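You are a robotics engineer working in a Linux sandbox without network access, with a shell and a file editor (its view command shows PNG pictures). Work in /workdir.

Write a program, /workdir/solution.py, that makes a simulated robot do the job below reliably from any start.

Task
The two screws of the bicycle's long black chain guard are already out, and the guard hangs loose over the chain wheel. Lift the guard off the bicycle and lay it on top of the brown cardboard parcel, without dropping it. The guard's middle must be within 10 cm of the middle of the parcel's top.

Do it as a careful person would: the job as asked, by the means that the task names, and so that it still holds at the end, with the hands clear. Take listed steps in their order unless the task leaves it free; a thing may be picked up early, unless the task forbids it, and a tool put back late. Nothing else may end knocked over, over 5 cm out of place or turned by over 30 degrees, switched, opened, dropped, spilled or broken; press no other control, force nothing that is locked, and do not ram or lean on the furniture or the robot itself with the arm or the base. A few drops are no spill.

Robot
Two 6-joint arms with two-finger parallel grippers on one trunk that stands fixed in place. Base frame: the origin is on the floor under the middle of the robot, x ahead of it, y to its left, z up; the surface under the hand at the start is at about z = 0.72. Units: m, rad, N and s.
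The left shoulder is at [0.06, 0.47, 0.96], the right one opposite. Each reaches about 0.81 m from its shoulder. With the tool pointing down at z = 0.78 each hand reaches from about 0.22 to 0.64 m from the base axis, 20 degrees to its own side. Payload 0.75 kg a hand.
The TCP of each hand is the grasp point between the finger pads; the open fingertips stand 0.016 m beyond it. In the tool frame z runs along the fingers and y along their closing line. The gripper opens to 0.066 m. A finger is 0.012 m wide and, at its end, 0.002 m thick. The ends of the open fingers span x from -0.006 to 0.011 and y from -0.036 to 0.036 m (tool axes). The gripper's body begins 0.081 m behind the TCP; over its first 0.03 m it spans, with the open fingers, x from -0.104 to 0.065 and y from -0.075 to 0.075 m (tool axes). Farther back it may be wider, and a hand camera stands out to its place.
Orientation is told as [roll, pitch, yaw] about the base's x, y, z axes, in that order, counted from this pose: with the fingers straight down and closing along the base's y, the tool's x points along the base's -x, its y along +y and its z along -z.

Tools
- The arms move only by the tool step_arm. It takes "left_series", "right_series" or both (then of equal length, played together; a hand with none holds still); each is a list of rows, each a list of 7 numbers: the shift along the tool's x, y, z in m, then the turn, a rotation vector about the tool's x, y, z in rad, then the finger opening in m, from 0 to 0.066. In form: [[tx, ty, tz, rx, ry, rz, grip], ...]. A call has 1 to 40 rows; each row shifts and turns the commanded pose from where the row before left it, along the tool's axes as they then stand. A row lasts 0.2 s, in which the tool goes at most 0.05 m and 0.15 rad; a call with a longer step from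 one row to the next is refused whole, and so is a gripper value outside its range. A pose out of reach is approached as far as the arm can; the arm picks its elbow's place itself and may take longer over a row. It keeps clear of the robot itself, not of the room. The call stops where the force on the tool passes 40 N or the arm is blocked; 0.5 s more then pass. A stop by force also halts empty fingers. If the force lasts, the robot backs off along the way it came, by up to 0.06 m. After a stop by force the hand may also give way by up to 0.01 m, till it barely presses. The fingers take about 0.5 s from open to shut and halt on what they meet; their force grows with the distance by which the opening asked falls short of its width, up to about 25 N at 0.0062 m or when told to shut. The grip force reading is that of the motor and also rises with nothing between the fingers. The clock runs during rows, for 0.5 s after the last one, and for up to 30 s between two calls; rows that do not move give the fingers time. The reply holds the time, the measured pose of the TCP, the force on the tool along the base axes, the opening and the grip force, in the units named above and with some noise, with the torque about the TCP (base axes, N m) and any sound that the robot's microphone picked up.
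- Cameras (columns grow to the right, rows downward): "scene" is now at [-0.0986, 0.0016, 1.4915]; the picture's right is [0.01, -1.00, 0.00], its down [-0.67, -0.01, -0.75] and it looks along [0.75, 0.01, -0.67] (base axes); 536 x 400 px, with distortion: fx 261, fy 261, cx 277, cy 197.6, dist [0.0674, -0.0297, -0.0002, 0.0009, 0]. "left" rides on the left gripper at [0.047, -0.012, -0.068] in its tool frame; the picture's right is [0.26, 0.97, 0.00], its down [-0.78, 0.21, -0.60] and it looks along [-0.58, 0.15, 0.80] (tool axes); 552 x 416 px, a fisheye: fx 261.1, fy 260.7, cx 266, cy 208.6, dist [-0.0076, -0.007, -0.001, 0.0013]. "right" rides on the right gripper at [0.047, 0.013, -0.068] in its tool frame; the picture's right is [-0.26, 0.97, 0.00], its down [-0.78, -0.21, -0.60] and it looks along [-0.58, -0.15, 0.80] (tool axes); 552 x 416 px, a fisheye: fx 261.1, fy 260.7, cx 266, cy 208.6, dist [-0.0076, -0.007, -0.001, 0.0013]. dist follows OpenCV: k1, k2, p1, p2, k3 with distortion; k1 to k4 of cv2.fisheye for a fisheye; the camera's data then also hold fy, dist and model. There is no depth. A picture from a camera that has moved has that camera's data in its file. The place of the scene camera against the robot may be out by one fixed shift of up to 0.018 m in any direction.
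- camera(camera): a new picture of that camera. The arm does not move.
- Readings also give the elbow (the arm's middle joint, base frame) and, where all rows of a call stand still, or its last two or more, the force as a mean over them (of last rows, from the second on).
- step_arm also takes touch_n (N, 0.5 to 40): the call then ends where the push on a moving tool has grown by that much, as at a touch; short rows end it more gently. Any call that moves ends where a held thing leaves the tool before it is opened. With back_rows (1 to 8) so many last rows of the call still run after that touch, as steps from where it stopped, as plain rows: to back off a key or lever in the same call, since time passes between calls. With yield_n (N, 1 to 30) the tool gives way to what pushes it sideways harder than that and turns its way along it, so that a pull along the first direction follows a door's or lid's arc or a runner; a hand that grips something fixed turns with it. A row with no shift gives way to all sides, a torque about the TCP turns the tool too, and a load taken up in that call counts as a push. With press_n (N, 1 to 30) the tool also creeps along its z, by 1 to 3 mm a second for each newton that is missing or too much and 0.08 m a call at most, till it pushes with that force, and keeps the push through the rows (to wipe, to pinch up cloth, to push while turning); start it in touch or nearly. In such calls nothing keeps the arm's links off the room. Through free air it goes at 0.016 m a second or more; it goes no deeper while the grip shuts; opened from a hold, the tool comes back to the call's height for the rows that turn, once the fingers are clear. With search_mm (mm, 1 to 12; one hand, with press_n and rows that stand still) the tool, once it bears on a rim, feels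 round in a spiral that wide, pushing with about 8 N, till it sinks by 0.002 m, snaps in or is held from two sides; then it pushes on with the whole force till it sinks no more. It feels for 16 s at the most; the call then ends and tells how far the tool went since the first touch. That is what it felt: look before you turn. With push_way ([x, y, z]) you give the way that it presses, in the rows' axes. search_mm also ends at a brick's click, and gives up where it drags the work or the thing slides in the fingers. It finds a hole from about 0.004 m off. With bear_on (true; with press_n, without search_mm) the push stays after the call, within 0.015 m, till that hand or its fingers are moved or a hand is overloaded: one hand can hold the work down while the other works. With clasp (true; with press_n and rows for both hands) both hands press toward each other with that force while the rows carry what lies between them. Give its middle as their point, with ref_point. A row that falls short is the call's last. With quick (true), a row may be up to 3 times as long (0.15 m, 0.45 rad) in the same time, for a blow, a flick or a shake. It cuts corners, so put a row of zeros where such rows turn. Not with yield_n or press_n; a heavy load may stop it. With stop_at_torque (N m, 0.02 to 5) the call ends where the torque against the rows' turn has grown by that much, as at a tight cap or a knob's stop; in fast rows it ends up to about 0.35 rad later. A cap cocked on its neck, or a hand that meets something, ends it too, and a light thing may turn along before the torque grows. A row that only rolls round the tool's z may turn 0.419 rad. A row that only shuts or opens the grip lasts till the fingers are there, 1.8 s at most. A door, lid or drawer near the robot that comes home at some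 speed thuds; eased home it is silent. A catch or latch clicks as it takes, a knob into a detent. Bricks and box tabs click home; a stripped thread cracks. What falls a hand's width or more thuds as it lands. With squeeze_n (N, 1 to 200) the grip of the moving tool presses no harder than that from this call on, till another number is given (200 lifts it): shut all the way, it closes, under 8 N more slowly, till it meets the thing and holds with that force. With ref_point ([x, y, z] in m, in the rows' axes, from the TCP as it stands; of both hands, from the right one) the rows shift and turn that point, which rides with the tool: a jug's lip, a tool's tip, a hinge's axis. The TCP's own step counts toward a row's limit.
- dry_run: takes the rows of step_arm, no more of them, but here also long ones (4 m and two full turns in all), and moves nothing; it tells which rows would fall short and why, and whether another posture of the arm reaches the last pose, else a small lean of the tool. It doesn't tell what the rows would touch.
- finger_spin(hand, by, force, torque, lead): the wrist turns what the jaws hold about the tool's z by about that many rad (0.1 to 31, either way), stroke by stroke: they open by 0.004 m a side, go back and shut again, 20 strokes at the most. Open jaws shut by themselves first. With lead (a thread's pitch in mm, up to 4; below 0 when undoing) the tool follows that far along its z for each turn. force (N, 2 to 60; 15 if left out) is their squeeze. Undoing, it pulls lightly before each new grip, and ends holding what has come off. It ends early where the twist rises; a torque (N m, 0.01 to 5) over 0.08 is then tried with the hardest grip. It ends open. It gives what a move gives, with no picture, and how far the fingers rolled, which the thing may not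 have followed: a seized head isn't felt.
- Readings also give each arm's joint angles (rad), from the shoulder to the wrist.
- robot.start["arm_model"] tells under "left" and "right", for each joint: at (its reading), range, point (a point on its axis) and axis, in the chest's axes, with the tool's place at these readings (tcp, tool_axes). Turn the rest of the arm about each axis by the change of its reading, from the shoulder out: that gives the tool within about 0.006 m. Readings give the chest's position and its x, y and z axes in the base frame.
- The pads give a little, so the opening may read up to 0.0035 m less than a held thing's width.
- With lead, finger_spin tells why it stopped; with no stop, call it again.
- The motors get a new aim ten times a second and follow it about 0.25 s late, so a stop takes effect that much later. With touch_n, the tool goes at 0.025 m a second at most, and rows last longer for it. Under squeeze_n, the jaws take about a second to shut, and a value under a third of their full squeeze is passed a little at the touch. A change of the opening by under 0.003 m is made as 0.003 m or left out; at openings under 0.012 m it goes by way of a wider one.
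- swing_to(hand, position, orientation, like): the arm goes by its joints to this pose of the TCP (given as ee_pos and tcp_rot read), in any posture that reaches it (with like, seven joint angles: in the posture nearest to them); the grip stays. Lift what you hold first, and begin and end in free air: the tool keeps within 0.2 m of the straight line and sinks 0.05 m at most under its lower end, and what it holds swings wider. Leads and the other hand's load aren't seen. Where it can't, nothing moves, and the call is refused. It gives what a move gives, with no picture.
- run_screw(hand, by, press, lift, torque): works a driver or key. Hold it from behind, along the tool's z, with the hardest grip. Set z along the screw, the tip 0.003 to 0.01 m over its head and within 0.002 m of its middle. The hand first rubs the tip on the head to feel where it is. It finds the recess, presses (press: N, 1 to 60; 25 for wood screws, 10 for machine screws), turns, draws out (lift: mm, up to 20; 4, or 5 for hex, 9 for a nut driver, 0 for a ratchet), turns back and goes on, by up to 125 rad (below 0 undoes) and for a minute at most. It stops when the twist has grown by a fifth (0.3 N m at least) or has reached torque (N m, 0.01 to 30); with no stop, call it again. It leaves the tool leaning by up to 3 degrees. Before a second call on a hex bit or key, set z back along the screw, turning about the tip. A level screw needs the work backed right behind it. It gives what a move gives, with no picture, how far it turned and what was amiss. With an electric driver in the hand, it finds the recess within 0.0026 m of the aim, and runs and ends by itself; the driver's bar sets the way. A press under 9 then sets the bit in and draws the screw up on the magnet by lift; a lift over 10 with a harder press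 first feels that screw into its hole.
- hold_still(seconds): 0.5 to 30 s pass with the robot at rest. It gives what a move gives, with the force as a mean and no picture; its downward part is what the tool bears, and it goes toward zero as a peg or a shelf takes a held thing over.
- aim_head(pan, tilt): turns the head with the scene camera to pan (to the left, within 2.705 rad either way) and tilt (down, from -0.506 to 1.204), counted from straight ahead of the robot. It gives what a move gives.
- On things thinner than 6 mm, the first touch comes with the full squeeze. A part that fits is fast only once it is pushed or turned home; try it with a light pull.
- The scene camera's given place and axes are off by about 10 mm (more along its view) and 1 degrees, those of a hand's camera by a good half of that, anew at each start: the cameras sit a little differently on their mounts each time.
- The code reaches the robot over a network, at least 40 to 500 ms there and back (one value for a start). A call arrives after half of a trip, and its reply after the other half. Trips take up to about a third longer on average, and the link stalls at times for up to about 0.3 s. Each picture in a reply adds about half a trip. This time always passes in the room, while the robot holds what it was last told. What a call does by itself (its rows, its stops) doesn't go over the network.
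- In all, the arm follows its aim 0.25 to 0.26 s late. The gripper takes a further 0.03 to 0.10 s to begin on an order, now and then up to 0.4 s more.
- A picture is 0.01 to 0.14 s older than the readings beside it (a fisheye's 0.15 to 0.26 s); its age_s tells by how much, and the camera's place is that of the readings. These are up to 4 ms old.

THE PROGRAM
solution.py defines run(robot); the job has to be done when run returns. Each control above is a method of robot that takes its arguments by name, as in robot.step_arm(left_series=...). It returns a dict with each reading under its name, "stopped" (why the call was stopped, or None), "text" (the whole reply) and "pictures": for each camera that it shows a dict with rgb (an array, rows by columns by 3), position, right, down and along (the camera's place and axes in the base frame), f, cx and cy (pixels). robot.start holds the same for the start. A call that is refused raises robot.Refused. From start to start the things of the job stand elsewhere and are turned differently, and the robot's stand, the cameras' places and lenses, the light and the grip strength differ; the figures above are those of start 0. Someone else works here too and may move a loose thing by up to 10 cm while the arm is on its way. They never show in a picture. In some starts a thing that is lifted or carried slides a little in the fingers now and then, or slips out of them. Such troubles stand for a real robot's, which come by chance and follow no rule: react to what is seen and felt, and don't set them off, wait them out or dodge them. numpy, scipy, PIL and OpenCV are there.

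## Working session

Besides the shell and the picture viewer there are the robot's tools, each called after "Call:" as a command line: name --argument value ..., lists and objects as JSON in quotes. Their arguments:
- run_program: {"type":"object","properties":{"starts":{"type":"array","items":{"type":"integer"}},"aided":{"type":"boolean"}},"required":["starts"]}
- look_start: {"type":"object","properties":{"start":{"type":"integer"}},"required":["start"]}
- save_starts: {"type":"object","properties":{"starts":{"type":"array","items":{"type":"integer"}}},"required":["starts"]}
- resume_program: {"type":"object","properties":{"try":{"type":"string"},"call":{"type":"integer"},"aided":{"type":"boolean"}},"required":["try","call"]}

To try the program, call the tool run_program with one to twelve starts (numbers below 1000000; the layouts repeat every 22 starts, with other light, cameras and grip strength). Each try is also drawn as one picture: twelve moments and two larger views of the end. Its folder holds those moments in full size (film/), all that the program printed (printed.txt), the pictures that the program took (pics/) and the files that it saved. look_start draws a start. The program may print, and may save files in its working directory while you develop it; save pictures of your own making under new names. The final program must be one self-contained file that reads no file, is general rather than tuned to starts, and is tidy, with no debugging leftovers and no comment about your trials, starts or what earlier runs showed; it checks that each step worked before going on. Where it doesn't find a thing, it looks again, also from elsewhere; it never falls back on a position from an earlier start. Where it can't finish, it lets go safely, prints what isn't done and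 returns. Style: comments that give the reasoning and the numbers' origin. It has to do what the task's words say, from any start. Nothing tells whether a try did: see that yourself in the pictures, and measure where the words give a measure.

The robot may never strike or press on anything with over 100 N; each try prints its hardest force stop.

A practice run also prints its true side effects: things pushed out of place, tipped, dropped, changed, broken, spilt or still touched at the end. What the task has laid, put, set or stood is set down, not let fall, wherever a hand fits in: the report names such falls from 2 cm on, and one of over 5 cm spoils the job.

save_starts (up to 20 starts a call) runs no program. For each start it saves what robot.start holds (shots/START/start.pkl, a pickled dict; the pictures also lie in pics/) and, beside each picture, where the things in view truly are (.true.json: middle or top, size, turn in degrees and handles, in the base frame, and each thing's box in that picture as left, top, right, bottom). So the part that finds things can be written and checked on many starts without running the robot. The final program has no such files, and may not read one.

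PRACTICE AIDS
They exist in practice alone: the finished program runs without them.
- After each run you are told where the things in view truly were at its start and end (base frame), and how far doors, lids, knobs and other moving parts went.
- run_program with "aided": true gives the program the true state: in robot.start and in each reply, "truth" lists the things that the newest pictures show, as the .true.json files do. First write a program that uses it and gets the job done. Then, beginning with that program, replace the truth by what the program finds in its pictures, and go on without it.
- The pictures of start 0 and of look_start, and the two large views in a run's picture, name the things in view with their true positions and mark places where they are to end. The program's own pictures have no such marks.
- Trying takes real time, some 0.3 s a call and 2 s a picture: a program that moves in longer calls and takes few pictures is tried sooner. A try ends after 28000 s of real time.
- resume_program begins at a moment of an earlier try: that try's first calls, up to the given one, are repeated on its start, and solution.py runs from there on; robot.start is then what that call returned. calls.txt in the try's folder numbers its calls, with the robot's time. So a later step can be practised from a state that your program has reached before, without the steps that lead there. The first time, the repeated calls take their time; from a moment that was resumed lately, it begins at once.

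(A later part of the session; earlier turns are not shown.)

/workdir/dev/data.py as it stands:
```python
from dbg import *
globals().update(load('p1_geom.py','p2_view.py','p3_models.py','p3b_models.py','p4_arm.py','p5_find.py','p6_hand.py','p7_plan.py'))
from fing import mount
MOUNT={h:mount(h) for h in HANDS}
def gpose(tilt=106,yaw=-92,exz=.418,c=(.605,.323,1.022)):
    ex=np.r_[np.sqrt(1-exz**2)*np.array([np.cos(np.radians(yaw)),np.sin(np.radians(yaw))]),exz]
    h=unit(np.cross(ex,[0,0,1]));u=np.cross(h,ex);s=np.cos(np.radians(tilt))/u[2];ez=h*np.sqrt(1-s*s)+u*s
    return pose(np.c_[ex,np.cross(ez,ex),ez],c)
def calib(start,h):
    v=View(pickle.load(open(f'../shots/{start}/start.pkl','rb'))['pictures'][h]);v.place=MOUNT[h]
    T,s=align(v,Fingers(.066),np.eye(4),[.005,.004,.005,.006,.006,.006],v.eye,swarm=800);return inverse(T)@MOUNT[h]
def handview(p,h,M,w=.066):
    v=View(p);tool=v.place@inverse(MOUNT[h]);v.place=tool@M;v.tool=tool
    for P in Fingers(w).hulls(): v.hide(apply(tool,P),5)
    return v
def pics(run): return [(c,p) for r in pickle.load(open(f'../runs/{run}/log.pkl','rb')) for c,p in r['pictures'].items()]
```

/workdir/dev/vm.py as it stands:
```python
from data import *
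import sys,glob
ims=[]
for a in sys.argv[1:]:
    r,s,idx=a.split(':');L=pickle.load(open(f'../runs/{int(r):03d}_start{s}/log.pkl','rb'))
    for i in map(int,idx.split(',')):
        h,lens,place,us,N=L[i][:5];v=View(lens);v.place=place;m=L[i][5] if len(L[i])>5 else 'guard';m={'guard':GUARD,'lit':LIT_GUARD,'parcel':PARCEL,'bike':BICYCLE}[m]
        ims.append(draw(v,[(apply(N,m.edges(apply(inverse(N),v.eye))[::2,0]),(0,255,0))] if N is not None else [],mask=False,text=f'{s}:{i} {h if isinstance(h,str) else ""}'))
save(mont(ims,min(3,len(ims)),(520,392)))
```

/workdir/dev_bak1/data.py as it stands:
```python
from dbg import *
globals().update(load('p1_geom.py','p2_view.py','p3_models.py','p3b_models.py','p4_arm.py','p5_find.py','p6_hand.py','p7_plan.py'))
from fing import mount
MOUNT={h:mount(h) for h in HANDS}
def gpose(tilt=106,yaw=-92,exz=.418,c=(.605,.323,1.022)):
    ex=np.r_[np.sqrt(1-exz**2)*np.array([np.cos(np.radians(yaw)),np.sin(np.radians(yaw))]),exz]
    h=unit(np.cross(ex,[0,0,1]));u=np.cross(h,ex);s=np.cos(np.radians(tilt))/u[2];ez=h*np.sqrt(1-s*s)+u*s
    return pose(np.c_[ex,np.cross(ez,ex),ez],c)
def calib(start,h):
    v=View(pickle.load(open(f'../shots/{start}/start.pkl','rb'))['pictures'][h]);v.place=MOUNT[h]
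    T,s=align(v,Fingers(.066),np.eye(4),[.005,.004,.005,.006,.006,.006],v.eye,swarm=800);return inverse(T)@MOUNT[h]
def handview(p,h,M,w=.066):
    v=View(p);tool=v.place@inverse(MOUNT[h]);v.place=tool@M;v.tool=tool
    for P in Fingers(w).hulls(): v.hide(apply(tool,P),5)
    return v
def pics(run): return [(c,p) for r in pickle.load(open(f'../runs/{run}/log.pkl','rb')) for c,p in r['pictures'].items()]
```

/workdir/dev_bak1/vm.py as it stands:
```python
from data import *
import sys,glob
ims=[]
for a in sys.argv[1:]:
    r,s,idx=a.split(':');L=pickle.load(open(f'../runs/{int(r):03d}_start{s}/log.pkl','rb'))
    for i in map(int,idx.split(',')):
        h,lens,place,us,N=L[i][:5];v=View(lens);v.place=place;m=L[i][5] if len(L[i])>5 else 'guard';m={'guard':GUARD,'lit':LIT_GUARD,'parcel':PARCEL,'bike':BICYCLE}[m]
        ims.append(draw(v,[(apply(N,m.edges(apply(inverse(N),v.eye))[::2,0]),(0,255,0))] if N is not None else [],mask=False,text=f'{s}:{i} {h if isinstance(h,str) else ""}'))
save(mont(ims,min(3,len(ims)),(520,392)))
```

Call:
run_program --starts '[132,133,135,136,138,141,142,143]'

```text
start 132: the program crashed; ended at 66 s after 30 calls; force stops 0; side effects: chain guard is still touched; picture: runs/035_start132/film.png
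truly, at the start (base frame, m): chain guard middle [0.605, 0.323, 1.022], turned -92.0 degrees; parcel middle [0.441, -0.056, 0.795], turned 61.0 degrees; rear guard bracket middle [0.599, 0.437, 1.11], turned to 0.0 degrees (shut 0.0, open 0.0); right pedal middle [0.512, 0.332, 0.942], turned to 0.0 degrees (shut 0.0, open 360.0); front wheel middle [0.622, -0.421, 1.063], turned to -0.6 degrees (shut 0.0, open 360.0); rear sprocket middle [0.615, 0.697, 1.112], turned to -2.3 degrees (shut 0.0, open 360.0); rear brake stirrup middle [0.659, 0.342, 1.053], slid to -0.0 (shut 0.0, open 0.004); rear wheel middle [0.662, 0.697, 1.112], turned to 0.0 degrees (shut 0.0, open 360.0); flat screwdriver middle [0.406, -0.474, 0.731], turned -30.0 degrees
truly, at the end (base frame, m): chain guard middle [0.213, 0.088, 1.675], turned 32.0 degrees; parcel middle [0.441, -0.056, 0.795], turned 61.0 degrees; front wheel middle [0.622, -0.421, 1.062], turned to -0.6 degrees (shut 0.0, open 360.0); flat screwdriver middle [0.406, -0.474, 0.731], turned -30.0 degrees
truly, parts that move: rear guard bracket turns from 0 (shut) to 0 (open) degrees: 0 at the start, 0 to 0 on the way, -0 at the end; right pedal turns from 0 (shut) to 360 (open) degrees: 0 at the start, 0 to 0 on the way, 0 at the end; front wheel turns from 0 (shut) to 360 (open) degrees: -0.6 at the start, -0.6 to -0.6 on the way, -0.6 at the end; rear sprocket turns from 0 (shut) to 360 (open) degrees: -2.3 at the start, -4.7 to -2.3 on the way, -4.6 at the end; rear brake stirrup slides from 0 (shut) to 4 (open) mm: -0 at the start, -0 to -0 on the way, -0 at the end; rear wheel turns from 0 (shut) to 360 (open) degrees: 0 at the start, 0 to 0 on the way, 0 at the end; pedal crank turns from 0 (shut) to 360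 (open) degrees: -1 at the start, -1.9 to -1 on the way, -1.9 at the end; long brake rod slides from -1 (shut) to 5 (open) mm: -0 at the start, -0 to -0 on the way, -0 at the end
Traceback (most recent call last):
  File "solution.py", line 1436, in run
    if job.advance():
       ~~~~~~~~~~~^^
  File "solution.py", line 1428, in advance
    self.lay()
    ~~~~~~~~^^
  File "solution.py", line 1396, in lay
    self.travel(hand, arm, arm.solve(shifted(arm.links(joints)[0], HOVER * Z)))
    ~~~~~~~~~~~^^^^^^^^^^^^^^^^^^^^^^^^^^^^^^^^^^^^^^^^^^^^^^^^^^^^^^^^^^^^^^^^
  File "solution.py", line 1262, in travel
    stopped = hand.travel(way, pace)
  File "solution.py", line 888, in travel
    stopped = self.swing(path[min(run[-1] + 2, len(path) - 1)])
  File "solution.py", line 877, in swing
    self.read(self.robot.swing_to(hand=self.side, position=aim[:3, 3].tolist(), orientation=angles.tolist(),
              ~~~~~~~~~~~~~~~~~~~^^^^^^^^^^^^^^^^^^^^^^^^^^^^^^^^^^^^^^^^^^^^^^^^^^^^^^^^^^^^^^^^^^^^^^^^^^^
Refused: it found no way there; nothing moved

start 133: the program ran to its end; ended at 189 s after 111 calls; force stops 1, the hardest at 40 N; side effects: none; picture: runs/035_start133/film.png
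truly, at the start (base frame, m): chain guard middle [0.555, 0.073, 1.022], turned -92.0 degrees; parcel middle [0.374, -0.302, 0.795], turned 119.0 degrees; stand catch middle [0.53, 0.481, 1.092], turned to -0.0 degrees (shut 0.0, open 90.0); rear sprocket middle [0.565, 0.447, 1.112], turned to -2.3 degrees (shut 0.0, open 360.0); rear wheel middle [0.612, 0.447, 1.112], turned to 0.0 degrees (shut 0.0, open 360.0); front wheel middle [0.572, -0.671, 1.063], turned to -0.6 degrees (shut 0.0, open 360.0); rear guard bracket middle [0.549, 0.187, 1.11], turned to 0.0 degrees (shut 0.0, open 0.0); front brake stirrup middle [0.589, -0.498, 1.407], slid to -0.0 (shut 0.0, open 0.004); long brake rod middle [0.589, -0.235, 1.269], slid to -0.0 (shut -0.001, open 0.005); upper bell crank middle [0.59, -0.375, 1.423], turned to -0.0 degrees (shut -3.0, open 15.0); bicycle stand middle [0.611, 0.43, 0.887], turned to -0.0 degrees (shut 0.0, open 72.0)
truly, at the end (base frame, m): chain guard middle [0.327, -0.327, 0.885], turned 116.0 degrees; parcel middle [0.374, -0.302, 0.795], turned 119.0 degrees; rear wheel middle [0.612, 0.447, 1.112], turned to 0.0 degrees (shut 0.0, open 360.0); front wheel middle [0.571, -0.671, 1.062], turned to -0.6 degrees (shut 0.0, open 360.0); front brake stirrup middle [0.588, -0.498, 1.406], slid to -0.0 (shut 0.0, open 0.004); rear guard bracket middle [0.549, 0.187, 1.11], turned to -0.0 degrees (shut 0.0, open 0.0); long brake rod middle [0.589, -0.235, 1.269], slid to -0.0 (shut -0.001, open 0.005); front guard bracket middle [0.557, -0.15, 1.087], turned to 0.0 degrees (shut 0.0, open 0.0); bicycle stand middle [0.611, 0.43, 0.887], turned to -0.0 degrees (shut 0.0, open 72.0)
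truly, parts that move: stand catch turns from 0 (shut) to 90 (open) degrees: -0 at the start, -0 to -0 on the way, -0 at the end; rear sprocket turns from 0 (shut) to 360 (open) degrees: -2.3 at the start, -4.3 to -2.3 on the way, -4.1 at the end; rear wheel turns from 0 (shut) to 360 (open) degrees: 0 at the start, 0 to 0 on the way, 0 at the end; front wheel turns from 0 (shut) to 360 (open) degrees: -0.6 at the start, -0.6 to -0.6 on the way, -0.6 at the end; rear guard bracket turns from 0 (shut) to 0 (open) degrees: 0 at the start, 0 to 0 on the way, -0 at the end; front brake stirrup slides from 0 (shut) to 4 (open) mm: -0 at the start, -0 to -0 on the way, -0 at the end; long brake rod slides from -1 (shut) to 5 (open) mm: -0 at the start, -0 to -0 on the way, -0 at the end; upper bell crank turns from -3 (shut) to 15 (open) degrees: -0 at the start, -0 to -0 on the way, -0 at the end
Setback: the parcel is not under the hand
Setback: the parcel is not under the hand
The guard lies on the parcel.

start 135: the program ran to its end; ended at 86 s after 39 calls; force stops 0; side effects: none; picture: runs/035_start135/film.png
truly, at the start (base frame, m): chain guard middle [0.705, 0.223, 1.022], turned -92.0 degrees; parcel middle [0.534, -0.097, 0.795], turned 102.0 degrees; stand catch middle [0.68, 0.631, 1.092], turned to -0.0 degrees (shut 0.0, open 90.0); rear guard bracket middle [0.699, 0.337, 1.11], turned to 0.0 degrees (shut 0.0, open 0.0); front wheel middle [0.722, -0.521, 1.063], turned to -0.6 degrees (shut 0.0, open 360.0); rear sprocket middle [0.715, 0.597, 1.112], turned to -2.3 degrees (shut 0.0, open 360.0); right pedal middle [0.612, 0.232, 0.942], turned to 0.0 degrees (shut 0.0, open 360.0)
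truly, at the end (base frame, m): chain guard middle [0.505, -0.074, 0.866], turned 12.0 degrees; parcel middle [0.534, -0.097, 0.795], turned 102.0 degrees; stand catch middle [0.68, 0.631, 1.092], turned to -0.0 degrees (shut 0.0, open 90.0); rear guard bracket middle [0.699, 0.337, 1.11], turned to -0.0 degrees (shut 0.0, open 0.0); front wheel middle [0.722, -0.521, 1.062], turned to -0.6 degrees (shut 0.0, open 360.0); rear sprocket middle [0.715, 0.597, 1.112], turned to -7.3 degrees (shut 0.0, open 360.0)
truly, parts that move: stand catch turns from 0 (shut) to 90 (open) degrees: -0 at the start, -0 to -0 on the way, -0 at the end; rear guard bracket turns from 0 (shut) to 0 (open) degrees: 0 at the start, 0 to 0 on the way, -0 at the end; front wheel turns from 0 (shut) to 360 (open) degrees: -0.6 at the start, -0.6 to -0.6 on the way, -0.6 at the end; rear sprocket turns from 0 (shut) to 360 (open) degrees: -2.3 at the start, -7.3 to -2.3 on the way, -7.3 at the end; right pedal turns from 0 (shut) to 360 (open) degrees: 0 at the start, 0 to 0 on the way, 0 at the end; rear brake stirrup slides from 0 (shut) to 4 (open) mm: -0 at the start, -0 to -0 on the way, -0 at the end; pedal crank turns from 0 (shut) to 360 (open) degrees: -1 at the start, -3 to -1 on the way, -3 at the end; rear wheel turns from 0 (shut) to 360 (open) degrees: 0 at the start, 0 to 0 on the way, 0 at the end
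The guard lies on the parcel.

start 136: the program crashed; ended at 98 s after 35 calls; force stops 4, the hardest at 40 N; side effects: chain guard is still touched; picture: runs/035_start136/film.png
truly, at the start (base frame, m): chain guard middle [0.605, 0.123, 1.022], turned -92.0 degrees; parcel middle [0.456, -0.118, 0.795], turned 30.0 degrees; stand catch middle [0.58, 0.531, 1.092], turned to -0.0 degrees (shut 0.0, open 90.0); rear sprocket middle [0.615, 0.497, 1.112], turned to -2.3 degrees (shut 0.0, open 360.0); rear wheel middle [0.662, 0.497, 1.112], turned to 0.0 degrees (shut 0.0, open 360.0); front wheel middle [0.622, -0.621, 1.063], turned to -0.6 degrees (shut 0.0, open 360.0); rear guard bracket middle [0.599, 0.237, 1.11], turned to 0.0 degrees (shut 0.0, open 0.0); front brake stirrup middle [0.639, -0.448, 1.407], slid to -0.0 (shut 0.0, open 0.004)
truly, at the end (base frame, m): chain guard middle [0.419, -0.029, 1.209], turned -34.0 degrees; parcel middle [0.456, -0.118, 0.795], turned 30.0 degrees; front guard bracket middle [0.608, -0.1, 1.087], turned to 0.0 degrees (shut 0.0, open 0.0); lower bell crank middle [0.638, -0.066, 1.101], turned to -0.0 degrees (shut -1.0, open 5.0); long brake rod middle [0.639, -0.185, 1.269], slid to -0.0 (shut -0.001, open 0.005); pedal crank middle [0.649, -0.003, 1.058], turned to -1.7 degrees (shut 0.0, open 360.0); rear guard bracket middle [0.599, 0.237, 1.11], turned to -0.0 degrees (shut 0.0, open 0.0); bicycle middle [0.662, 0.224, 1.34], turned -90.0 degrees; rear brake stirrup middle [0.659, 0.142, 1.053], slid to -0.0 (shut 0.0, open 0.004); right pedal middle [0.512, 0.13, 0.94], turned to 0.0 degrees (shut 0.0, open 360.0); front wheel middle [0.622, -0.621, 1.062], turned to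 -0.6 degrees (shut 0.0, open 360.0); front brake lever middle [0.546, -0.17, 1.609], turned to -0.0 degrees (shut 0.0, open 14.0); front brake stirrup middle [0.638, -0.448, 1.406], slid to -0.0 (shut 0.0, open 0.004); upper bell crank middle [0.64, -0.325, 1.423], turned to -0.0 degrees (shut -3.0, open 15.0); left pedal middle [0.811, -0.136, 1.176], turned to 0.0 degrees (shut 0.0, open 360.0)
truly, parts that move: stand catch turns from 0 (shut) to 90 (open) degrees: -0 at the start, -0 to -0 on the way, -0 at the end; rear sprocket turns from 0 (shut) to 360 (open) degrees: -2.3 at the start, -4.1 to -2.3 on the way, -4.1 at the end; rear wheel turns from 0 (shut) to 360 (open) degrees: 0 at the start, 0 to 0 on the way, 0 at the end; front wheel turns from 0 (shut) to 360 (open) degrees: -0.6 at the start, -0.6 to -0.6 on the way, -0.6 at the end; rear guard bracket turns from 0 (shut) to 0 (open) degrees: 0 at the start, 0 to 0 on the way, -0 at the end; front brake stirrup slides from 0 (shut) to 4 (open) mm: -0 at the start, -0 to -0 on the way, -0 at the end; right pedal turns from 0 (shut) to 360 (open) degrees: 0 at the start, 0 to 0 on the way, 0 at the end; rear brake stirrup slides from 0 (shut) to 4 (open) mm: -0 at the start, -0 to -0 on the way, -0 at the end
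Traceback (most recent call last):
  File "solution.py", line 1436, in run
    if job.advance():
       ~~~~~~~~~~~^^
  File "solution.py", line 1428, in advance
    self.lay()
    ~~~~~~~~^^
  File "solution.py", line 1396, in lay
    self.travel(hand, arm, arm.solve(shifted(arm.links(joints)[0], HOVER * Z)))
    ~~~~~~~~~~~^^^^^^^^^^^^^^^^^^^^^^^^^^^^^^^^^^^^^^^^^^^^^^^^^^^^^^^^^^^^^^^^
  File "solution.py", line 1262, in travel
    stopped = hand.travel(way, pace)
  File "solution.py", line 888, in travel
    stopped = self.swing(path[min(run[-1] + 2, len(path) - 1)])
  File "solution.py", line 877, in swing
    self.read(self.robot.swing_to(hand=self.side, position=aim[:3, 3].tolist(), orientation=angles.tolist(),
              ~~~~~~~~~~~~~~~~~~~^^^^^^^^^^^^^^^^^^^^^^^^^^^^^^^^^^^^^^^^^^^^^^^^^^^^^^^^^^^^^^^^^^^^^^^^^^^
Refused: it found no way there; nothing moved

start 138: the program ran to its end; ended at 94 s after 44 calls; force stops 0; side effects: none; picture: runs/035_start138/film.png
truly, at the start (base frame, m): chain guard middle [0.655, 0.273, 1.022], turned -92.0 degrees; parcel middle [0.466, -0.122, 0.795], turned -155.0 degrees; rear guard bracket middle [0.649, 0.387, 1.11], turned to 0.0 degrees (shut 0.0, open 0.0); front wheel middle [0.672, -0.471, 1.063], turned to -0.6 degrees (shut 0.0, open 360.0); right pedal middle [0.562, 0.282, 0.942], turned to 0.0 degrees (shut 0.0, open 360.0); stand catch middle [0.63, 0.681, 1.092], turned to -0.0 degrees (shut 0.0, open 90.0); rear sprocket middle [0.665, 0.647, 1.112], turned to -2.3 degrees (shut 0.0, open 360.0); flat screwdriver middle [0.456, -0.524, 0.731], turned -30.0 degrees; rear wheel middle [0.712, 0.647, 1.112], turned to 0.0 degrees (shut 0.0, open 360.0)
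truly, at the end (base frame, m): chain guard middle [0.454, -0.11, 0.866], turned 47.0 degrees; parcel middle [0.466, -0.122, 0.795], turned -155.0 degrees; rear guard bracket middle [0.649, 0.387, 1.11], turned to -0.0 degrees (shut 0.0, open 0.0); front wheel middle [0.672, -0.471, 1.062], turned to -0.6 degrees (shut 0.0, open 360.0); right pedal middle [0.562, 0.277, 0.937], turned to 0.0 degrees (shut 0.0, open 360.0); stand catch middle [0.63, 0.681, 1.092], turned to -0.0 degrees (shut 0.0, open 90.0); rear sprocket middle [0.665, 0.647, 1.113], turned to -7.8 degrees (shut 0.0, open 360.0); flat screwdriver middle [0.456, -0.524, 0.731], turned -30.0 degrees
truly, parts that move: rear guard bracket turns from 0 (shut) to 0 (open) degrees: 0 at the start, 0 to 0 on the way, -0 at the end; front wheel turns from 0 (shut) to 360 (open) degrees: -0.6 at the start, -0.6 to -0.6 on the way, -0.6 at the end; right pedal turns from 0 (shut) to 360 (open) degrees: 0 at the start, 0 to 0 on the way, 0 at the end; stand catch turns from 0 (shut) to 90 (open) degrees: -0 at the start, -0 to -0 on the way, -0 at the end; rear sprocket turns from 0 (shut) to 360 (open) degrees: -2.3 at the start, -7.8 to -2.3 on the way, -7.8 at the end; rear wheel turns from 0 (shut) to 360 (open) degrees: 0 at the start, 0 to 0 on the way, 0 at the end; rear brake stirrup slides from 0 (shut) to 4 (open) mm: -0 at the start, -0 to -0 on the way, -0 at the end; pedal crank turns from 0 (shut) to 360 (open) degrees: -1 at the start, -3.3 to -1 on the way, -3.2 at the end
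The guard lies on the parcel.

start 141: the program crashed; ended at 72 s after 34 calls; force stops 0; side effects: chain guard is still touched; picture: runs/035_start141/film.png
truly, at the start (base frame, m): chain guard middle [0.705, 0.223, 1.022], turned -92.0 degrees; parcel middle [0.556, -0.077, 0.795], turned -148.0 degrees; stand catch middle [0.68, 0.631, 1.092], turned to -0.0 degrees (shut 0.0, open 90.0); rear guard bracket middle [0.699, 0.337, 1.11], turned to 0.0 degrees (shut 0.0, open 0.0); front wheel middle [0.722, -0.521, 1.063], turned to -0.6 degrees (shut 0.0, open 360.0); rear sprocket middle [0.715, 0.597, 1.112], turned to -2.3 degrees (shut 0.0, open 360.0); right pedal middle [0.612, 0.232, 0.942], turned to 0.0 degrees (shut 0.0, open 360.0)
truly, at the end (base frame, m): chain guard middle [0.507, -0.111, 0.952], turned 17.0 degrees; parcel middle [0.556, -0.077, 0.795], turned -148.0 degrees; pedal crank middle [0.749, 0.097, 1.058], turned to -3.6 degrees (shut 0.0, open 360.0); right pedal middle [0.612, 0.226, 0.936], turned to 0.0 degrees (shut 0.0, open 360.0); long brake rod middle [0.739, -0.085, 1.269], slid to -0.0 (shut -0.001, open 0.005); rear brake stirrup middle [0.759, 0.242, 1.053], slid to -0.0 (shut 0.0, open 0.004); left pedal middle [0.911, -0.032, 1.18], turned to 0.0 degrees (shut 0.0, open 360.0); rear guard bracket middle [0.699, 0.337, 1.11], turned to -0.0 degrees (shut 0.0, open 0.0); front wheel middle [0.722, -0.521, 1.062], turned to -0.6 degrees (shut 0.0, open 360.0)
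truly, parts that move: stand catch turns from 0 (shut) to 90 (open) degrees: -0 at the start, -0 to -0 on the way, -0 at the end; rear guard bracket turns from 0 (shut) to 0 (open) degrees: 0 at the start, 0 to 0 on the way, -0 at the end; front wheel turns from 0 (shut) to 360 (open) degrees: -0.6 at the start, -0.6 to -0.6 on the way, -0.6 at the end; rear sprocket turns from 0 (shut) to 360 (open) degrees: -2.3 at the start, -8.6 to -2.3 on the way, -8.6 at the end; right pedal turns from 0 (shut) to 360 (open) degrees: 0 at the start, 0 to 0 on the way, 0 at the end; rear brake stirrup slides from 0 (shut) to 4 (open) mm: -0 at the start, -0 to -0 on the way, -0 at the end; pedal crank turns from 0 (shut) to 360 (open) degrees: -1 at the start, -3.6 to -1 on the way, -3.6 at the end; rear wheel turns from 0 (shut) to 360 (open) degrees: 0 at the start, 0 to 0 on the way, 0 at the end
Traceback (most recent call last):
  File "solution.py", line 1436, in run
    if job.advance():
       ~~~~~~~~~~~^^
  File "solution.py", line 1428, in advance
    self.lay()
    ~~~~~~~~^^
  File "solution.py", line 1409, in lay
    self.travel(hand, arm, arm.solve(shifted(goal, 0.04 * Z)))
    ~~~~~~~~~~~^^^^^^^^^^^^^^^^^^^^^^^^^^^^^^^^^^^^^^^^^^^^^^^
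  File "solution.py", line 1262, in travel
    stopped = hand.travel(way, pace)
  File "solution.py", line 888, in travel
    stopped = self.swing(path[min(run[-1] + 2, len(path) - 1)])
  File "solution.py", line 877, in swing
    self.read(self.robot.swing_to(hand=self.side, position=aim[:3, 3].tolist(), orientation=angles.tolist(),
              ~~~~~~~~~~~~~~~~~~~^^^^^^^^^^^^^^^^^^^^^^^^^^^^^^^^^^^^^^^^^^^^^^^^^^^^^^^^^^^^^^^^^^^^^^^^^^^
Refused: it found no way there; nothing moved

start 142: the program ran to its end; ended at 53 s after 28 calls; force stops 0; side effects: none; picture: runs/035_start142/film.png
truly, at the start (base frame, m): chain guard middle [0.605, 0.323, 1.022], turned -92.0 degrees; parcel middle [0.463, -0.063, 0.795], turned -39.0 degrees; rear guard bracket middle [0.599, 0.437, 1.11], turned to 0.0 degrees (shut 0.0, open 0.0); right pedal middle [0.512, 0.332, 0.942], turned to 0.0 degrees (shut 0.0, open 360.0); front wheel middle [0.622, -0.421, 1.063], turned to -0.6 degrees (shut 0.0, open 360.0); rear sprocket middle [0.615, 0.697, 1.112], turned to -2.3 degrees (shut 0.0, open 360.0); rear brake stirrup middle [0.659, 0.342, 1.053], slid to -0.0 (shut 0.0, open 0.004); rear wheel middle [0.662, 0.697, 1.112], turned to 0.0 degrees (shut 0.0, open 360.0); flat screwdriver middle [0.406, -0.474, 0.731], turned -30.0 degrees
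truly, at the end (base frame, m): chain guard middle [0.605, 0.323, 1.022], turned -92.0 degrees; parcel middle [0.463, -0.063, 0.795], turned -39.0 degrees; rear guard bracket middle [0.599, 0.437, 1.11], turned to 0.0 degrees (shut 0.0, open 0.0); right pedal middle [0.512, 0.332, 0.942], turned to 0.0 degrees (shut 0.0, open 360.0); front wheel middle [0.622, -0.421, 1.063], turned to -0.6 degrees (shut 0.0, open 360.0); rear sprocket middle [0.615, 0.697, 1.112], turned to -2.3 degrees (shut 0.0, open 360.0); rear brake stirrup middle [0.659, 0.342, 1.053], slid to -0.0 (shut 0.0, open 0.004); rear wheel middle [0.662, 0.697, 1.112], turned to 0.0 degrees (shut 0.0, open 360.0); flat screwdriver middle [0.406, -0.474, 0.731], turned -30.0 degrees
truly, parts that move: rear guard bracket turns from 0 (shut) to 0 (open) degrees: 0 at the start, 0 to 0 on the way, 0 at the end; right pedal turns from 0 (shut) to 360 (open) degrees: 0 at the start, 0 to 0 on the way, 0 at the end; front wheel turns from 0 (shut) to 360 (open) degrees: -0.6 at the start, -0.6 to -0.6 on the way, -0.6 at the end; rear sprocket turns from 0 (shut) to 360 (open) degrees: -2.3 at the start, -2.3 to -2.3 on the way, -2.3 at the end; rear brake stirrup slides from 0 (shut) to 4 (open) mm: -0 at the start, -0 to -0 on the way, -0 at the end; rear wheel turns from 0 (shut) to 360 (open) degrees: 0 at the start, 0 to 0 on the way, 0 at the end
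Setback: the bicycle, the parcel or the guard is not to be seen
Setback: the bicycle, the parcel or the guard is not to be seen
Setback: the bicycle, the parcel or the guard is not to be seen
Setback: the bicycle, the parcel or the guard is not to be seen

start 143: the program ran to its end; ended at 183 s after 120 calls; force stops 7, the hardest at 40 N; side effects: chain guard is still touched; picture: runs/035_start143/film.png
truly, at the start (base frame, m): chain guard middle [0.555, 0.173, 1.022], turned -92.0 degrees; parcel middle [0.457, -0.117, 0.795], turned 155.0 degrees; stand catch middle [0.53, 0.581, 1.092], turned to -0.0 degrees (shut 0.0, open 90.0); rear sprocket middle [0.565, 0.547, 1.112], turned to -2.3 degrees (shut 0.0, open 360.0); front wheel middle [0.572, -0.571, 1.063], turned to -0.6 degrees (shut 0.0, open 360.0); rear guard bracket middle [0.549, 0.287, 1.11], turned to 0.0 degrees (shut 0.0, open 0.0); rear wheel middle [0.612, 0.547, 1.112], turned to 0.0 degrees (shut 0.0, open 360.0); front brake stirrup middle [0.589, -0.398, 1.407], slid to -0.0 (shut 0.0, open 0.004); right pedal middle [0.462, 0.182, 0.942], turned to 0.0 degrees (shut 0.0, open 360.0); bicycle stand middle [0.611, 0.53, 0.887], turned to -0.0 degrees (shut 0.0, open 72.0); rear brake stirrup middle [0.609, 0.192, 1.053], slid to -0.0 (shut 0.0, open 0.004); flat screwdriver middle [0.356, -0.624, 0.731], turned -30.0 degrees
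truly, at the end (base frame, m): chain guard middle [0.442, -0.123, 0.936], turned 70.0 degrees; parcel middle [0.457, -0.117, 0.795], turned 155.0 degrees; front guard bracket middle [0.557, -0.05, 1.087], turned to 0.0 degrees (shut 0.0, open 0.0); lower bell crank middle [0.587, -0.016, 1.101], turned to -0.0 degrees (shut -1.0, open 5.0); pedal crank middle [0.599, 0.047, 1.058], turned to -1.6 degrees (shut 0.0, open 360.0); right pedal middle [0.462, 0.181, 0.941], turned to 0.0 degrees (shut 0.0, open 360.0); front wheel middle [0.571, -0.571, 1.062], turned to -0.6 degrees (shut 0.0, open 360.0); rear brake stirrup middle [0.609, 0.192, 1.053], slid to -0.0 (shut 0.0, open 0.004); long brake rod middle [0.589, -0.135, 1.269], slid to -0.0 (shut -0.001, open 0.005); front brake stirrup middle [0.588, -0.398, 1.406], slid to -0.0 (shut 0.0, open 0.004); rear guard bracket middle [0.549, 0.287, 1.11], turned to -0.0 degrees (shut 0.0, open 0.0); left pedal middle [0.761, -0.087, 1.176], turned to 0.0 degrees (shut 0.0, open 360.0); upper bell crank middle [0.59, -0.275, 1.423], turned to -0.0 degrees (shut -3.0, open 15.0); flat screwdriver middle [0.356, -0.624, 0.731], turned -30.0 degrees
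truly, parts that move: stand catch turns from 0 (shut) to 90 (open) degrees: -0 at the start, -0 to -0 on the way, -0 at the end; rear sprocket turns from 0 (shut) to 360 (open) degrees: -2.3 at the start, -3.8 to -2.3 on the way, -3.8 at the end; front wheel turns from 0 (shut) to 360 (open) degrees: -0.6 at the start, -0.6 to -0.5 on the way, -0.6 at the end; rear guard bracket turns from 0 (shut) to 0 (open) degrees: 0 at the start, 0 to 0 on the way, -0 at the end; rear wheel turns from 0 (shut) to 360 (open) degrees: 0 at the start, 0 to 0.3 on the way, 0.3 at the end; front brake stirrup slides from 0 (shut) to 4 (open) mm: -0 at the start, -0 to -0 on the way, -0 at the end; right pedal turns from 0 (shut) to 360 (open) degrees: 0 at the start, 0 to 0 on the way, 0 at the end; bicycle stand turns from 0 (shut) to 72 (open) degrees: -0 at the start, -0 to -0 on the way, -0 at the end
solution.py:1460: RuntimeWarning: invalid value encountered in arccos
  else: o+=f' {np.round(N[:3,3],3)} tilt{np.degrees(np.arccos(N[2,2])):.0f}'
Setback: the parcel is not under the hand
Setback: the parcel is not under the hand
Setback: the parcel is not under the hand
Setback: the parcel is not under the hand
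```

```bash
cd /workdir/runs; for s in 132 136 141; do echo == $s; grep -v "see 0" 035_start$s/dbg.txt | cut -c1-110; tail -4 035_start$s/calls.txt | cut -c1-250; done; echo; grep -v "see 0" 035_start143/dbg.txt | head -24 | cut -c1-110; grep -v "see 0" 035_start133/dbg.txt | grep -n "parcel\|hold" | cut -c1-90 | head -12
```

```text
== 132
[0] survey [ 602  309 1018] [439 -73]
pick left 1 41 [1.5 2. ]
 [  1   1 -12] [1 1 0] w39
 [-1 -2 -6] [ 1  1 -1] w36
 [-3  1 -8] [ 2  1 -2] w34
 [ 0 -3  7] [-2 -1  1] w30
 [ 2  1 10] [-2 -1  1] w30
[5] hold 0.71 44,57,-0 z1,-100,6
place c2.1 at[ 0  0 -3] roll30 yaw12
26 47.3 s aim_head
27 47.4 s camera
28 62.7 s step_arm
29 66.1 s step_arm
== 136
[0] survey [ 602  137 1026] [ 453 -103]
pick left 1 44 [2.5 4.3]
 [  0   1 -11] [0 2 0] w38
 [-2 -3 -9] [1 1 0] w36
 stopped in row 9 (left hand): the force on the tool passed i[ -3   6 -20] [ 3  2 -1] w34
 [ 0  0 -6] [0 1 0] w29
 [ 3 -1 -9] [1 1 0] w29
[5] hold 0.88 44,56,1 z12,-99,-9
place c3.6 at[ 0  0 -3] roll30 yaw24
31 59.8 s camera
32 62.3 s aim_head
33 62.5 s camera
34 97.3 s step_arm
== 141
[0] survey [ 705  253 1038] [565 -53]
pick left 1 74 [3.7 4.2]
 [  2   1 -12] [0 1 0] w43
 [  4   1 -25] [0 2 0] w42
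 [  2   6 -21] [1 2 0] w38
 [ -4 -11  14] [-1 -1 -1] w32
 [0 0 2] [ 0 -1  0] w32
[5] hold 0.82 45,60,1 z41,-91,-4
place c5.1 at[-20  40   4] roll35 yaw-24
[6] hold 0.95 47,61,1 z29,-96,1
[7] parcel 0.88 [ 0.561 -0.074  0.869] tilt1
place c3.8 at[-20  40  -3] roll30 yaw24
30 65.7 s step_arm
31 66.8 s hold_still
32 66.9 s camera
33 72.3 s step_arm

[0] survey [ 577  176 1024] [ 482 -114]
pick left 1 43 [2.9 4.7]
 [  1   2 -13] [0 2 1] w44
 [-4 -4 -6] [ 1  0 -1] w37
 stopped in row 6 (left hand): the force on the tool passed i[ -4   5 -14] [ 2  1 -1] w35
 [ -5  -2 -13] [ 2  0 -2] w34
 stopped in row 9 (left hand): the force on the tool passed i[ -5   4 -13] [ 4  1 -2] w33
 stopped in row 10 (left hand): the force on the tool passed [ -6   9 -15] [ 5  1 -2] w33
 [  2   0 -10] [0 1 1] w29
[5] hold 0.76 44,61,3 z4,-100,5
place c4.4 at[20  0 -3] roll30 yaw-84
[6] hold 0.91 47,62,3 z6,-100,5
[7] parcel 0.00 [ 0.47  -0.128  0.87 ] tilt0
place c3.1 at[20  0 -3] roll30 yaw-84
[8] hold 0.93 49,62,3 z6,-100,5
[9] parcel 0.00 [ 0.469 -0.128  0.87 ] tiltnan
place c3.0 at[20  0 -3] roll30 yaw-84
[10] hold 0.94 52,62,3 z5,-100,5
[11] parcel 0.14 [ 0.463 -0.127  0.87 ] tilt0
place c2.9 at[20  0 -3] roll30 yaw-84
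[12] hold 0.95 53,61,3 z5,-100,5
[13] parcel 0.25 [ 0.465 -0.126  0.87 ] tilt0
SETBACK the parcel is not under the hand
[14] hold 0.96 54,61,3 z4,-100,5
8:[5] hold 0.71 44,58,0 z15,-99,-0
10:[6] hold 0.89 47,58,-0 z13,-99,-1
11:[9] hold 1.00 31,-0,14 z-17,99,1
13:[10] hold 0.88 30,-3,16 z-20,98,-1
14:[11] parcel 0.00 [ 0.388 -0.313  0.87 ] tilt0
16:[12] hold 0.88 30,-4,16 z-20,98,-1
17:[13] parcel 0.00 [ 0.389 -0.313  0.87 ] tilt0
19:[14] hold 0.73 30,-5,17 z-21,98,-1
20:[15] parcel 0.00 [ 0.39  -0.314  0.87 ] tilt0
22:[16] hold 0.72 30,-7,17 z-22,98,-1
23:[17] parcel 0.00 [ 0.39  -0.314  0.87 ] tilt0
24:SETBACK the parcel is not under the hand
```

```bash
cd /workdir/dev; python3 vm.py 35:143:7,13 35:133:11,17 35:141:7 35:135:7; sed -n 95,223p p2_view.py
```

```text
        """Marks the hull of these points, widened by margin (px), as blocking the view."""
        hull = cv2.convexHull(np.clip(self.project(points), -3000, 3000).astype(np.int32))
        cv2.fillConvexPoly(self.usable, hull, 0)
        cv2.polylines(self.usable, [hull], True, 0, 2 * margin)
        self.fields = {}

    def field(self, spread):
        """Per direction: how well an edge within about `spread` px supports an outline."""
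        if not self.fields:
            gx, gy = self.slope
            size = np.hypot(gx, gy) + 1e-9
            v, u = np.indices(size.shape, np.float32)
            crest = np.ones(size.shape, bool)
            for side in (1, -1):
                crest &= size >= cv2.remap(size, u + side * gx / size, v + side * gy / size,
                                           cv2.INTER_LINEAR)
            # Saturating at a step of some 4 % of white makes faint and strong edges count alike.
            strength = crest * self.usable * size ** 2 / (size ** 2 + 0.014 ** 2)
            bearing = np.arctan2(gy, gx)
            lobes = np.array([strength * np.exp(12 * (np.cos(bearing - b * 2 * np.pi / BINS) - 1))
                              for b in range(BINS)], np.float32)
            # The background is mostly, but not always, the brighter side.
            self.fields[0] = lobes + 0.6 * np.roll(lobes, BINS // 2, 0)
        if spread not in self.fields:
            lobes = np.array([cv2.GaussianBlur(m, (0, 0), spread) for m in self.fields[0]])
            lobes = np.minimum(lobes * spread * 2.5, 1)
            lobes -= 0.7 * lobes.mean(0)            # clutter fits every direction, so none
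            lobes[:, self.usable == 0] = 0.15       # hidden parts speak neither for nor against
            self.fields[spread] = lobes
        return self.fields[spread]


def edge_strip(corners, outward, step):
    """Rows (point, direction, outward direction) along an edge of a model."""
    points, ahead = along(corners, step)
    out = outward(points, ahead) if callable(outward) else np.broadcast_to(outward, points.shape)
    return np.stack([points, ahead, out], 1)


def outline(view, edges, T):
    """Pixels, outward normals and pixels per metre of model edges at one pose or a stack."""
    at = view.project(apply(T, edges[:, 0]))
    ahead = view.project(apply(T, edges[:, 0] + 1e-3 * edges[:, 1])) - at
    out = view.project(apply(T, edges[:, 0] + 1e-3 * edges[:, 2])) - at
    normal = unit(ahead[..., ::-1] * [1, -1])
    normal *= np.where((normal * out).sum(-1, keepdims=True) < 0, -1, 1)
    return at, normal, 1e3 * np.linalg.norm(ahead, axis=-1)


def bin_of(normal):
    return np.round(np.arctan2(normal[..., 1], normal[..., 0]) * BINS / 2 / np.pi).astype(int) % BINS


def thinned(view, edges, T, count):
    """At most `count` edge points in sight, spread evenly over the picture."""
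    at, _, scale = outline(view, edges, T)
    run = np.cumsum(scale * view.usable[view.cell(at)])
    if run[-1] <= 0:
        return edges[:0]
    return edges[np.unique(np.searchsorted(run, (np.arange(count) + 0.5) * run[-1] / count))]


def leverage(view, edges, T, pivot):
    """Outline, and how many pixels each point moves outward per unit of each step of T."""
    at, normal, _ = outline(view, edges, T)
    moved = view.project(apply(nudged(T, 1e-4 * np.eye(6), pivot), edges[:, 0]))
    return at, normal, ((moved - at) * normal).sum(-1).T / 1e-4


def nearest_edges(view, at, normal, reach):
    """Offset (px) along each normal of the best edge within reach, and its weight."""
    offsets = np.arange(-reach - 1, reach + 1.01, 0.5)
    tangent = normal[:, ::-1] * [1, -1]
    grid = (at[:, None, None] + offsets[:, None, None] * normal[:, None, None]
            + np.arange(-2, 3)[:, None] * tangent[:, None, None])
    gx, gy = (map_coordinates(s, [grid[..., 1], grid[..., 0]], order=1).mean(2) for s in view.slope)
    across = gx * normal[:, :1] + gy * normal[:, 1:]
    size = np.abs(across)
    before, peak, after = size[:, :-2], size[:, 1:-1], size[:, 2:]
    weight = (peak ** 2 / (peak ** 2 + 0.01 ** 2) * (peak >= before) * (peak >= after)
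              * (peak / (np.hypot(gx, gy)[:, 1:-1] + 1e-9)) ** 8
              * np.where(across[:, 1:-1] > 0, 1, 0.7) * np.exp(-(offsets[1:-1] / reach) ** 2))
    best = np.arange(len(at)), weight.argmax(1)
    fine = 0.25 * (after - before)[best] / ((2 * peak - before - after)[best] + 1e-9)
    return offsets[1:-1][best[1]] + np.clip(fine, -0.25, 0.25), weight[best] * view.usable[view.cell(at)]


def align(view, model, T, doubt, pivot=np.zeros(3), spreads=(8, 5, 3, 2), swarm=2500):
    """Moves a model from about T until its outline lies on the picture's edges.

    `doubt` holds the standard deviations of T (shift, turn about pivot; own axes). A swarm
    of poses is narrowed on ever sharper edge maps, which gets past the bicycle's many false
    edges; least squares then gives the last fraction of a pixel. Returns the pose and the
    share of the outline that edges bear out.
    """
    doubt, pivot = np.asarray(doubt, float), np.asarray(pivot, float)
    prior = np.diag(doubt ** -2.0)
    chance = np.random.default_rng(0)
    steps = chance.normal(size=(3 * swarm, 6)) * doubt
    steps[0] = 0
    best = steps[0]
    for spread in np.repeat(spreads, 2):
        now = nudged(T, best, pivot)
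        edges = thinned(view, model.edges(apply(inverse(now), view.eye)), now, 110)
        if len(edges) < 12:
            return T, 0.0
        _, normal, lever = leverage(view, edges, now, pivot)
        poses = nudged(T, steps, pivot)
        cells = view.cell(view.project(apply(poses, edges[:, 0])))
        merit = view.field(spread)[(bin_of(normal), *cells)].mean(1)
        merit -= model.misfit(view, poses) + 0.004 * ((steps / doubt) ** 2).sum(1)
        leaders = steps[np.argsort(-merit)[:swarm // 40]]
        best = leaders[0]
        # Offspring scatter such that their outlines move by about the present spread.
        scatter = np.linalg.inv(lever.T @ lever / len(lever) / (0.4 * spread) ** 2 + 4 * prior)
        steps = np.vstack([leaders, np.repeat(leaders, 40, 0)
                           + chance.normal(size=(40 * len(leaders), 6)) @ np.linalg.cholesky(scatter).T])
    for reach in (4, 3, 3, 2, 2, 2):
        now = nudged(T, best, pivot)
        edges = thinned(view, model.edges(apply(inverse(now), view.eye)), now, 250)
        if len(edges) < 12:
            return T, 0.0
        at, normal, lever = leverage(view, edges, now, pivot)
        offset, weight = nearest_edges(view, at, normal, reach)
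        # Neighbouring points err together, so each counts as if it were 3 px uncertain.
        trust = lever.T * weight / (1 + (2 * offset / reach) ** 2) / 3.0 ** 2
        best = best + np.linalg.solve(trust @ lever + prior, trust @ offset - prior @ best)
    return nudged(T, best, pivot), float(np.mean((weight > 0.25) & (np.abs(offset) < 1.5)))
```

View /workdir/pics/a.jpg

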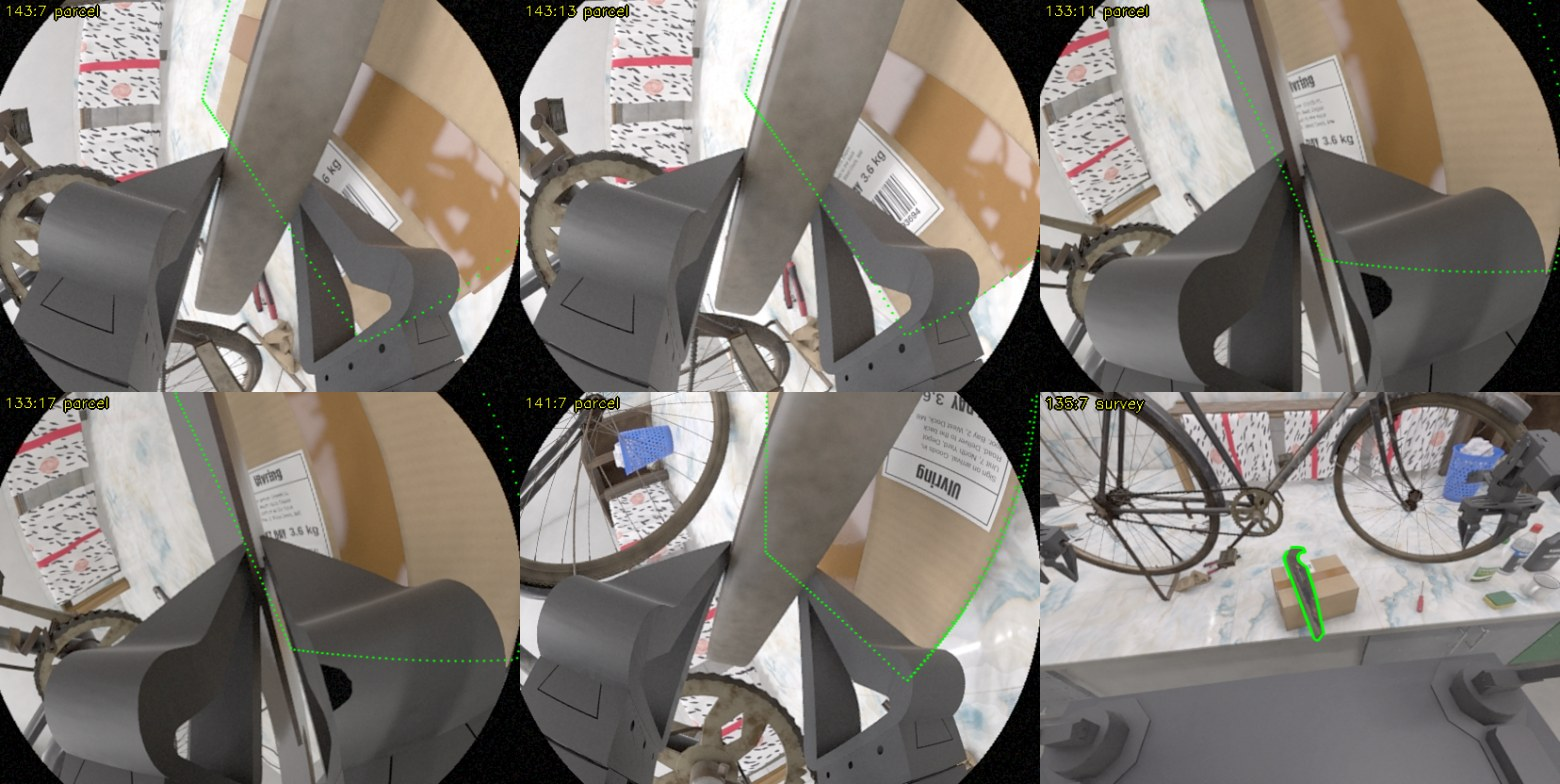

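```bash
cd /workdir/dev; ls ../runs/035_start142/pics | head -5; sed -n 1,94p p2_view.py | grep -v '^\s*$' | head -75; cat data.py | head -20
```

```text
000_left.json
000_left.png
000_right.json
000_right.png
000_scene.json
# ---------------------------------------------------------------- pictures
BINS = 16                                   # directions of an edge's bright side
class View:
    """One picture, its lens, and maps of its edges."""
    def __init__(self, picture):
        self.lens = picture
        frame = np.column_stack([picture["right"], picture["down"], picture["along"]])
        self.place = pose(Rotation.from_matrix(frame).as_matrix(), picture["position"])
        rgb = np.asarray(picture["rgb"], np.float32)
        self.height, self.width = rgb.shape[:2]
        self.usable = np.zeros(rgb.shape[:2], np.uint8)
        self.usable[2:-2, 2:-2] = 1
        if picture.get("model") == "fisheye":   # its picture is black beyond 285 px
            v, u = np.indices(rgb.shape[:2])
            self.usable[np.hypot(u - picture["cx"], v - picture["cy"]) > 278] = 0
        # The counter is white marble, so the brightest tenth gives exposure and colour cast.
        grey = rgb.mean(2)
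        white = rgb[grey >= np.percentile(grey[self.usable > 0], 90)].mean(0)
        self.colour = cv2.GaussianBlur(rgb / (white + 1), (0, 0), 1.0)
        self.grey = self.colour.mean(2)
        # Cardboard: red exceeds blue by 0.11 to 0.17 of the sum, and green lies half way.
        red, green, blue = np.moveaxis(self.colour, -1, 0)
        warmth = (red - blue) / (3 * self.grey + 0.05)
        self.cardboard = (np.clip((warmth - 0.05) / 0.04, 0, 1) * (self.grey > 0.24)
                          * (np.abs(green - 0.55 * red - 0.45 * blue) < 0.27 * (red - blue)))
        # Gold on black: a spot, under 30 px wide, that is warmer than all around it.
        spots = cv2.morphologyEx(cv2.GaussianBlur(red - blue, (0, 0), 2), cv2.MORPH_TOPHAT, np.ones((31, 31)))
        self.gold = cv2.GaussianBlur(np.clip(spots / 0.06, 0, 1), (0, 0), 3)
        # The root lifts the weak edges between black parts.
        lifted = np.sqrt(self.grey + 0.01)
        self.slope = [cv2.Sobel(lifted, cv2.CV_32F, *d, scale=1 / 8) for d in ((1, 0), (0, 1))]
        self.fields = {}
    @property
    def eye(self):
        return self.place[:3, 3]
    def project(self, points):
        """Pixels of base-frame points; what the lens cannot see lands far outside."""
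        k = self.lens["dist"]
        x, y, z = np.moveaxis((points - self.eye) @ self.place[:3, :3], -1, 0)
        if self.lens.get("model") == "fisheye":
            r = np.hypot(x, y) + 1e-9
            angle = np.minimum(np.arctan2(r, z), 1.5)
            a2 = angle * angle
            gain = angle * (1 + a2 * (k[0] + a2 * (k[1] + a2 * (k[2] + a2 * k[3])))) / r
            u, v = x * gain, y * gain
        else:
            z = np.maximum(z, 1e-3)
            x, y = x / z, y / z
            r2 = np.minimum(x * x + y * y, 2.5)     # the polynomial folds back farther out
            gain = 1 + r2 * (k[0] + r2 * (k[1] + r2 * k[4]))
            u = x * gain + 2 * k[2] * x * y + k[3] * (r2 + 2 * x * x)
            v = y * gain + 2 * k[3] * x * y + k[2] * (r2 + 2 * y * y)
        return np.stack([self.lens["f"] * u + self.lens["cx"],
                         self.lens["fy"] * v + self.lens["cy"]], -1)
    def rays(self, pixels):
        """Base-frame directions of pixels."""
        lens = self.lens
        K = np.array([[lens["f"], 0, lens["cx"]], [0, lens["fy"], lens["cy"]], [0, 0, 1]])
        model = cv2.fisheye if lens.get("model") == "fisheye" else cv2
        flat = model.undistortPoints(np.asarray(pixels, float).reshape(-1, 1, 2), K,
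                                     np.asarray(lens["dist"], float))[:, 0]
        return unit(np.column_stack([flat, np.ones(len(flat))])) @ self.place[:3, :3].T
    def cell(self, pixels):
        """Row and column of pixels; those outside fall on the unusable border."""
        return (np.clip(pixels[..., 1] + 0.5, 0, self.height - 1).astype(int),
                np.clip(pixels[..., 0] + 0.5, 0, self.width - 1).astype(int))
    def sees(self, points):
        return self.usable[self.cell(self.project(points))] > 0
    def bright(self, points):
        """The share of points that lie on something too bright to be black paint."""
        cells = self.cell(self.project(points))
        return (np.clip((self.grey[cells] - 0.45) * 5, 0, 1) * self.usable[cells]).mean(-1)
    def hide_balls(self, balls):
        """Marks balls, given as rows (x, y, z, radius), as blocking the view."""
        for ball, at in zip(balls, self.project(balls[:, :3])):
from dbg import *
globals().update(load('p1_geom.py','p2_view.py','p3_models.py','p3b_models.py','p4_arm.py','p5_find.py','p6_hand.py','p7_plan.py'))
from fing import mount
MOUNT={h:mount(h) for h in HANDS}
def gpose(tilt=106,yaw=-92,exz=.418,c=(.605,.323,1.022)):
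    ex=np.r_[np.sqrt(1-exz**2)*np.array([np.cos(np.radians(yaw)),np.sin(np.radians(yaw))]),exz]
    h=unit(np.cross(ex,[0,0,1]));u=np.cross(h,ex);s=np.cos(np.radians(tilt))/u[2];ez=h*np.sqrt(1-s*s)+u*s
    return pose(np.c_[ex,np.cross(ez,ex),ez],c)
def calib(start,h):
    v=View(pickle.load(open(f'../shots/{start}/start.pkl','rb'))['pictures'][h]);v.place=MOUNT[h]
    T,s=align(v,Fingers(.066),np.eye(4),[.005,.004,.005,.006,.006,.006],v.eye,swarm=800);return inverse(T)@MOUNT[h]
def handview(p,h,M,w=.066):
    v=View(p);tool=v.place@inverse(MOUNT[h]);v.place=tool@M;v.tool=tool
    for P in Fingers(w).hulls(): v.hide(apply(tool,P),5)
    return v
def pics(run): return [(c,p) for r in pickle.load(open(f'../runs/{run}/log.pkl','rb')) for c,p in r['pictures'].items()]
```

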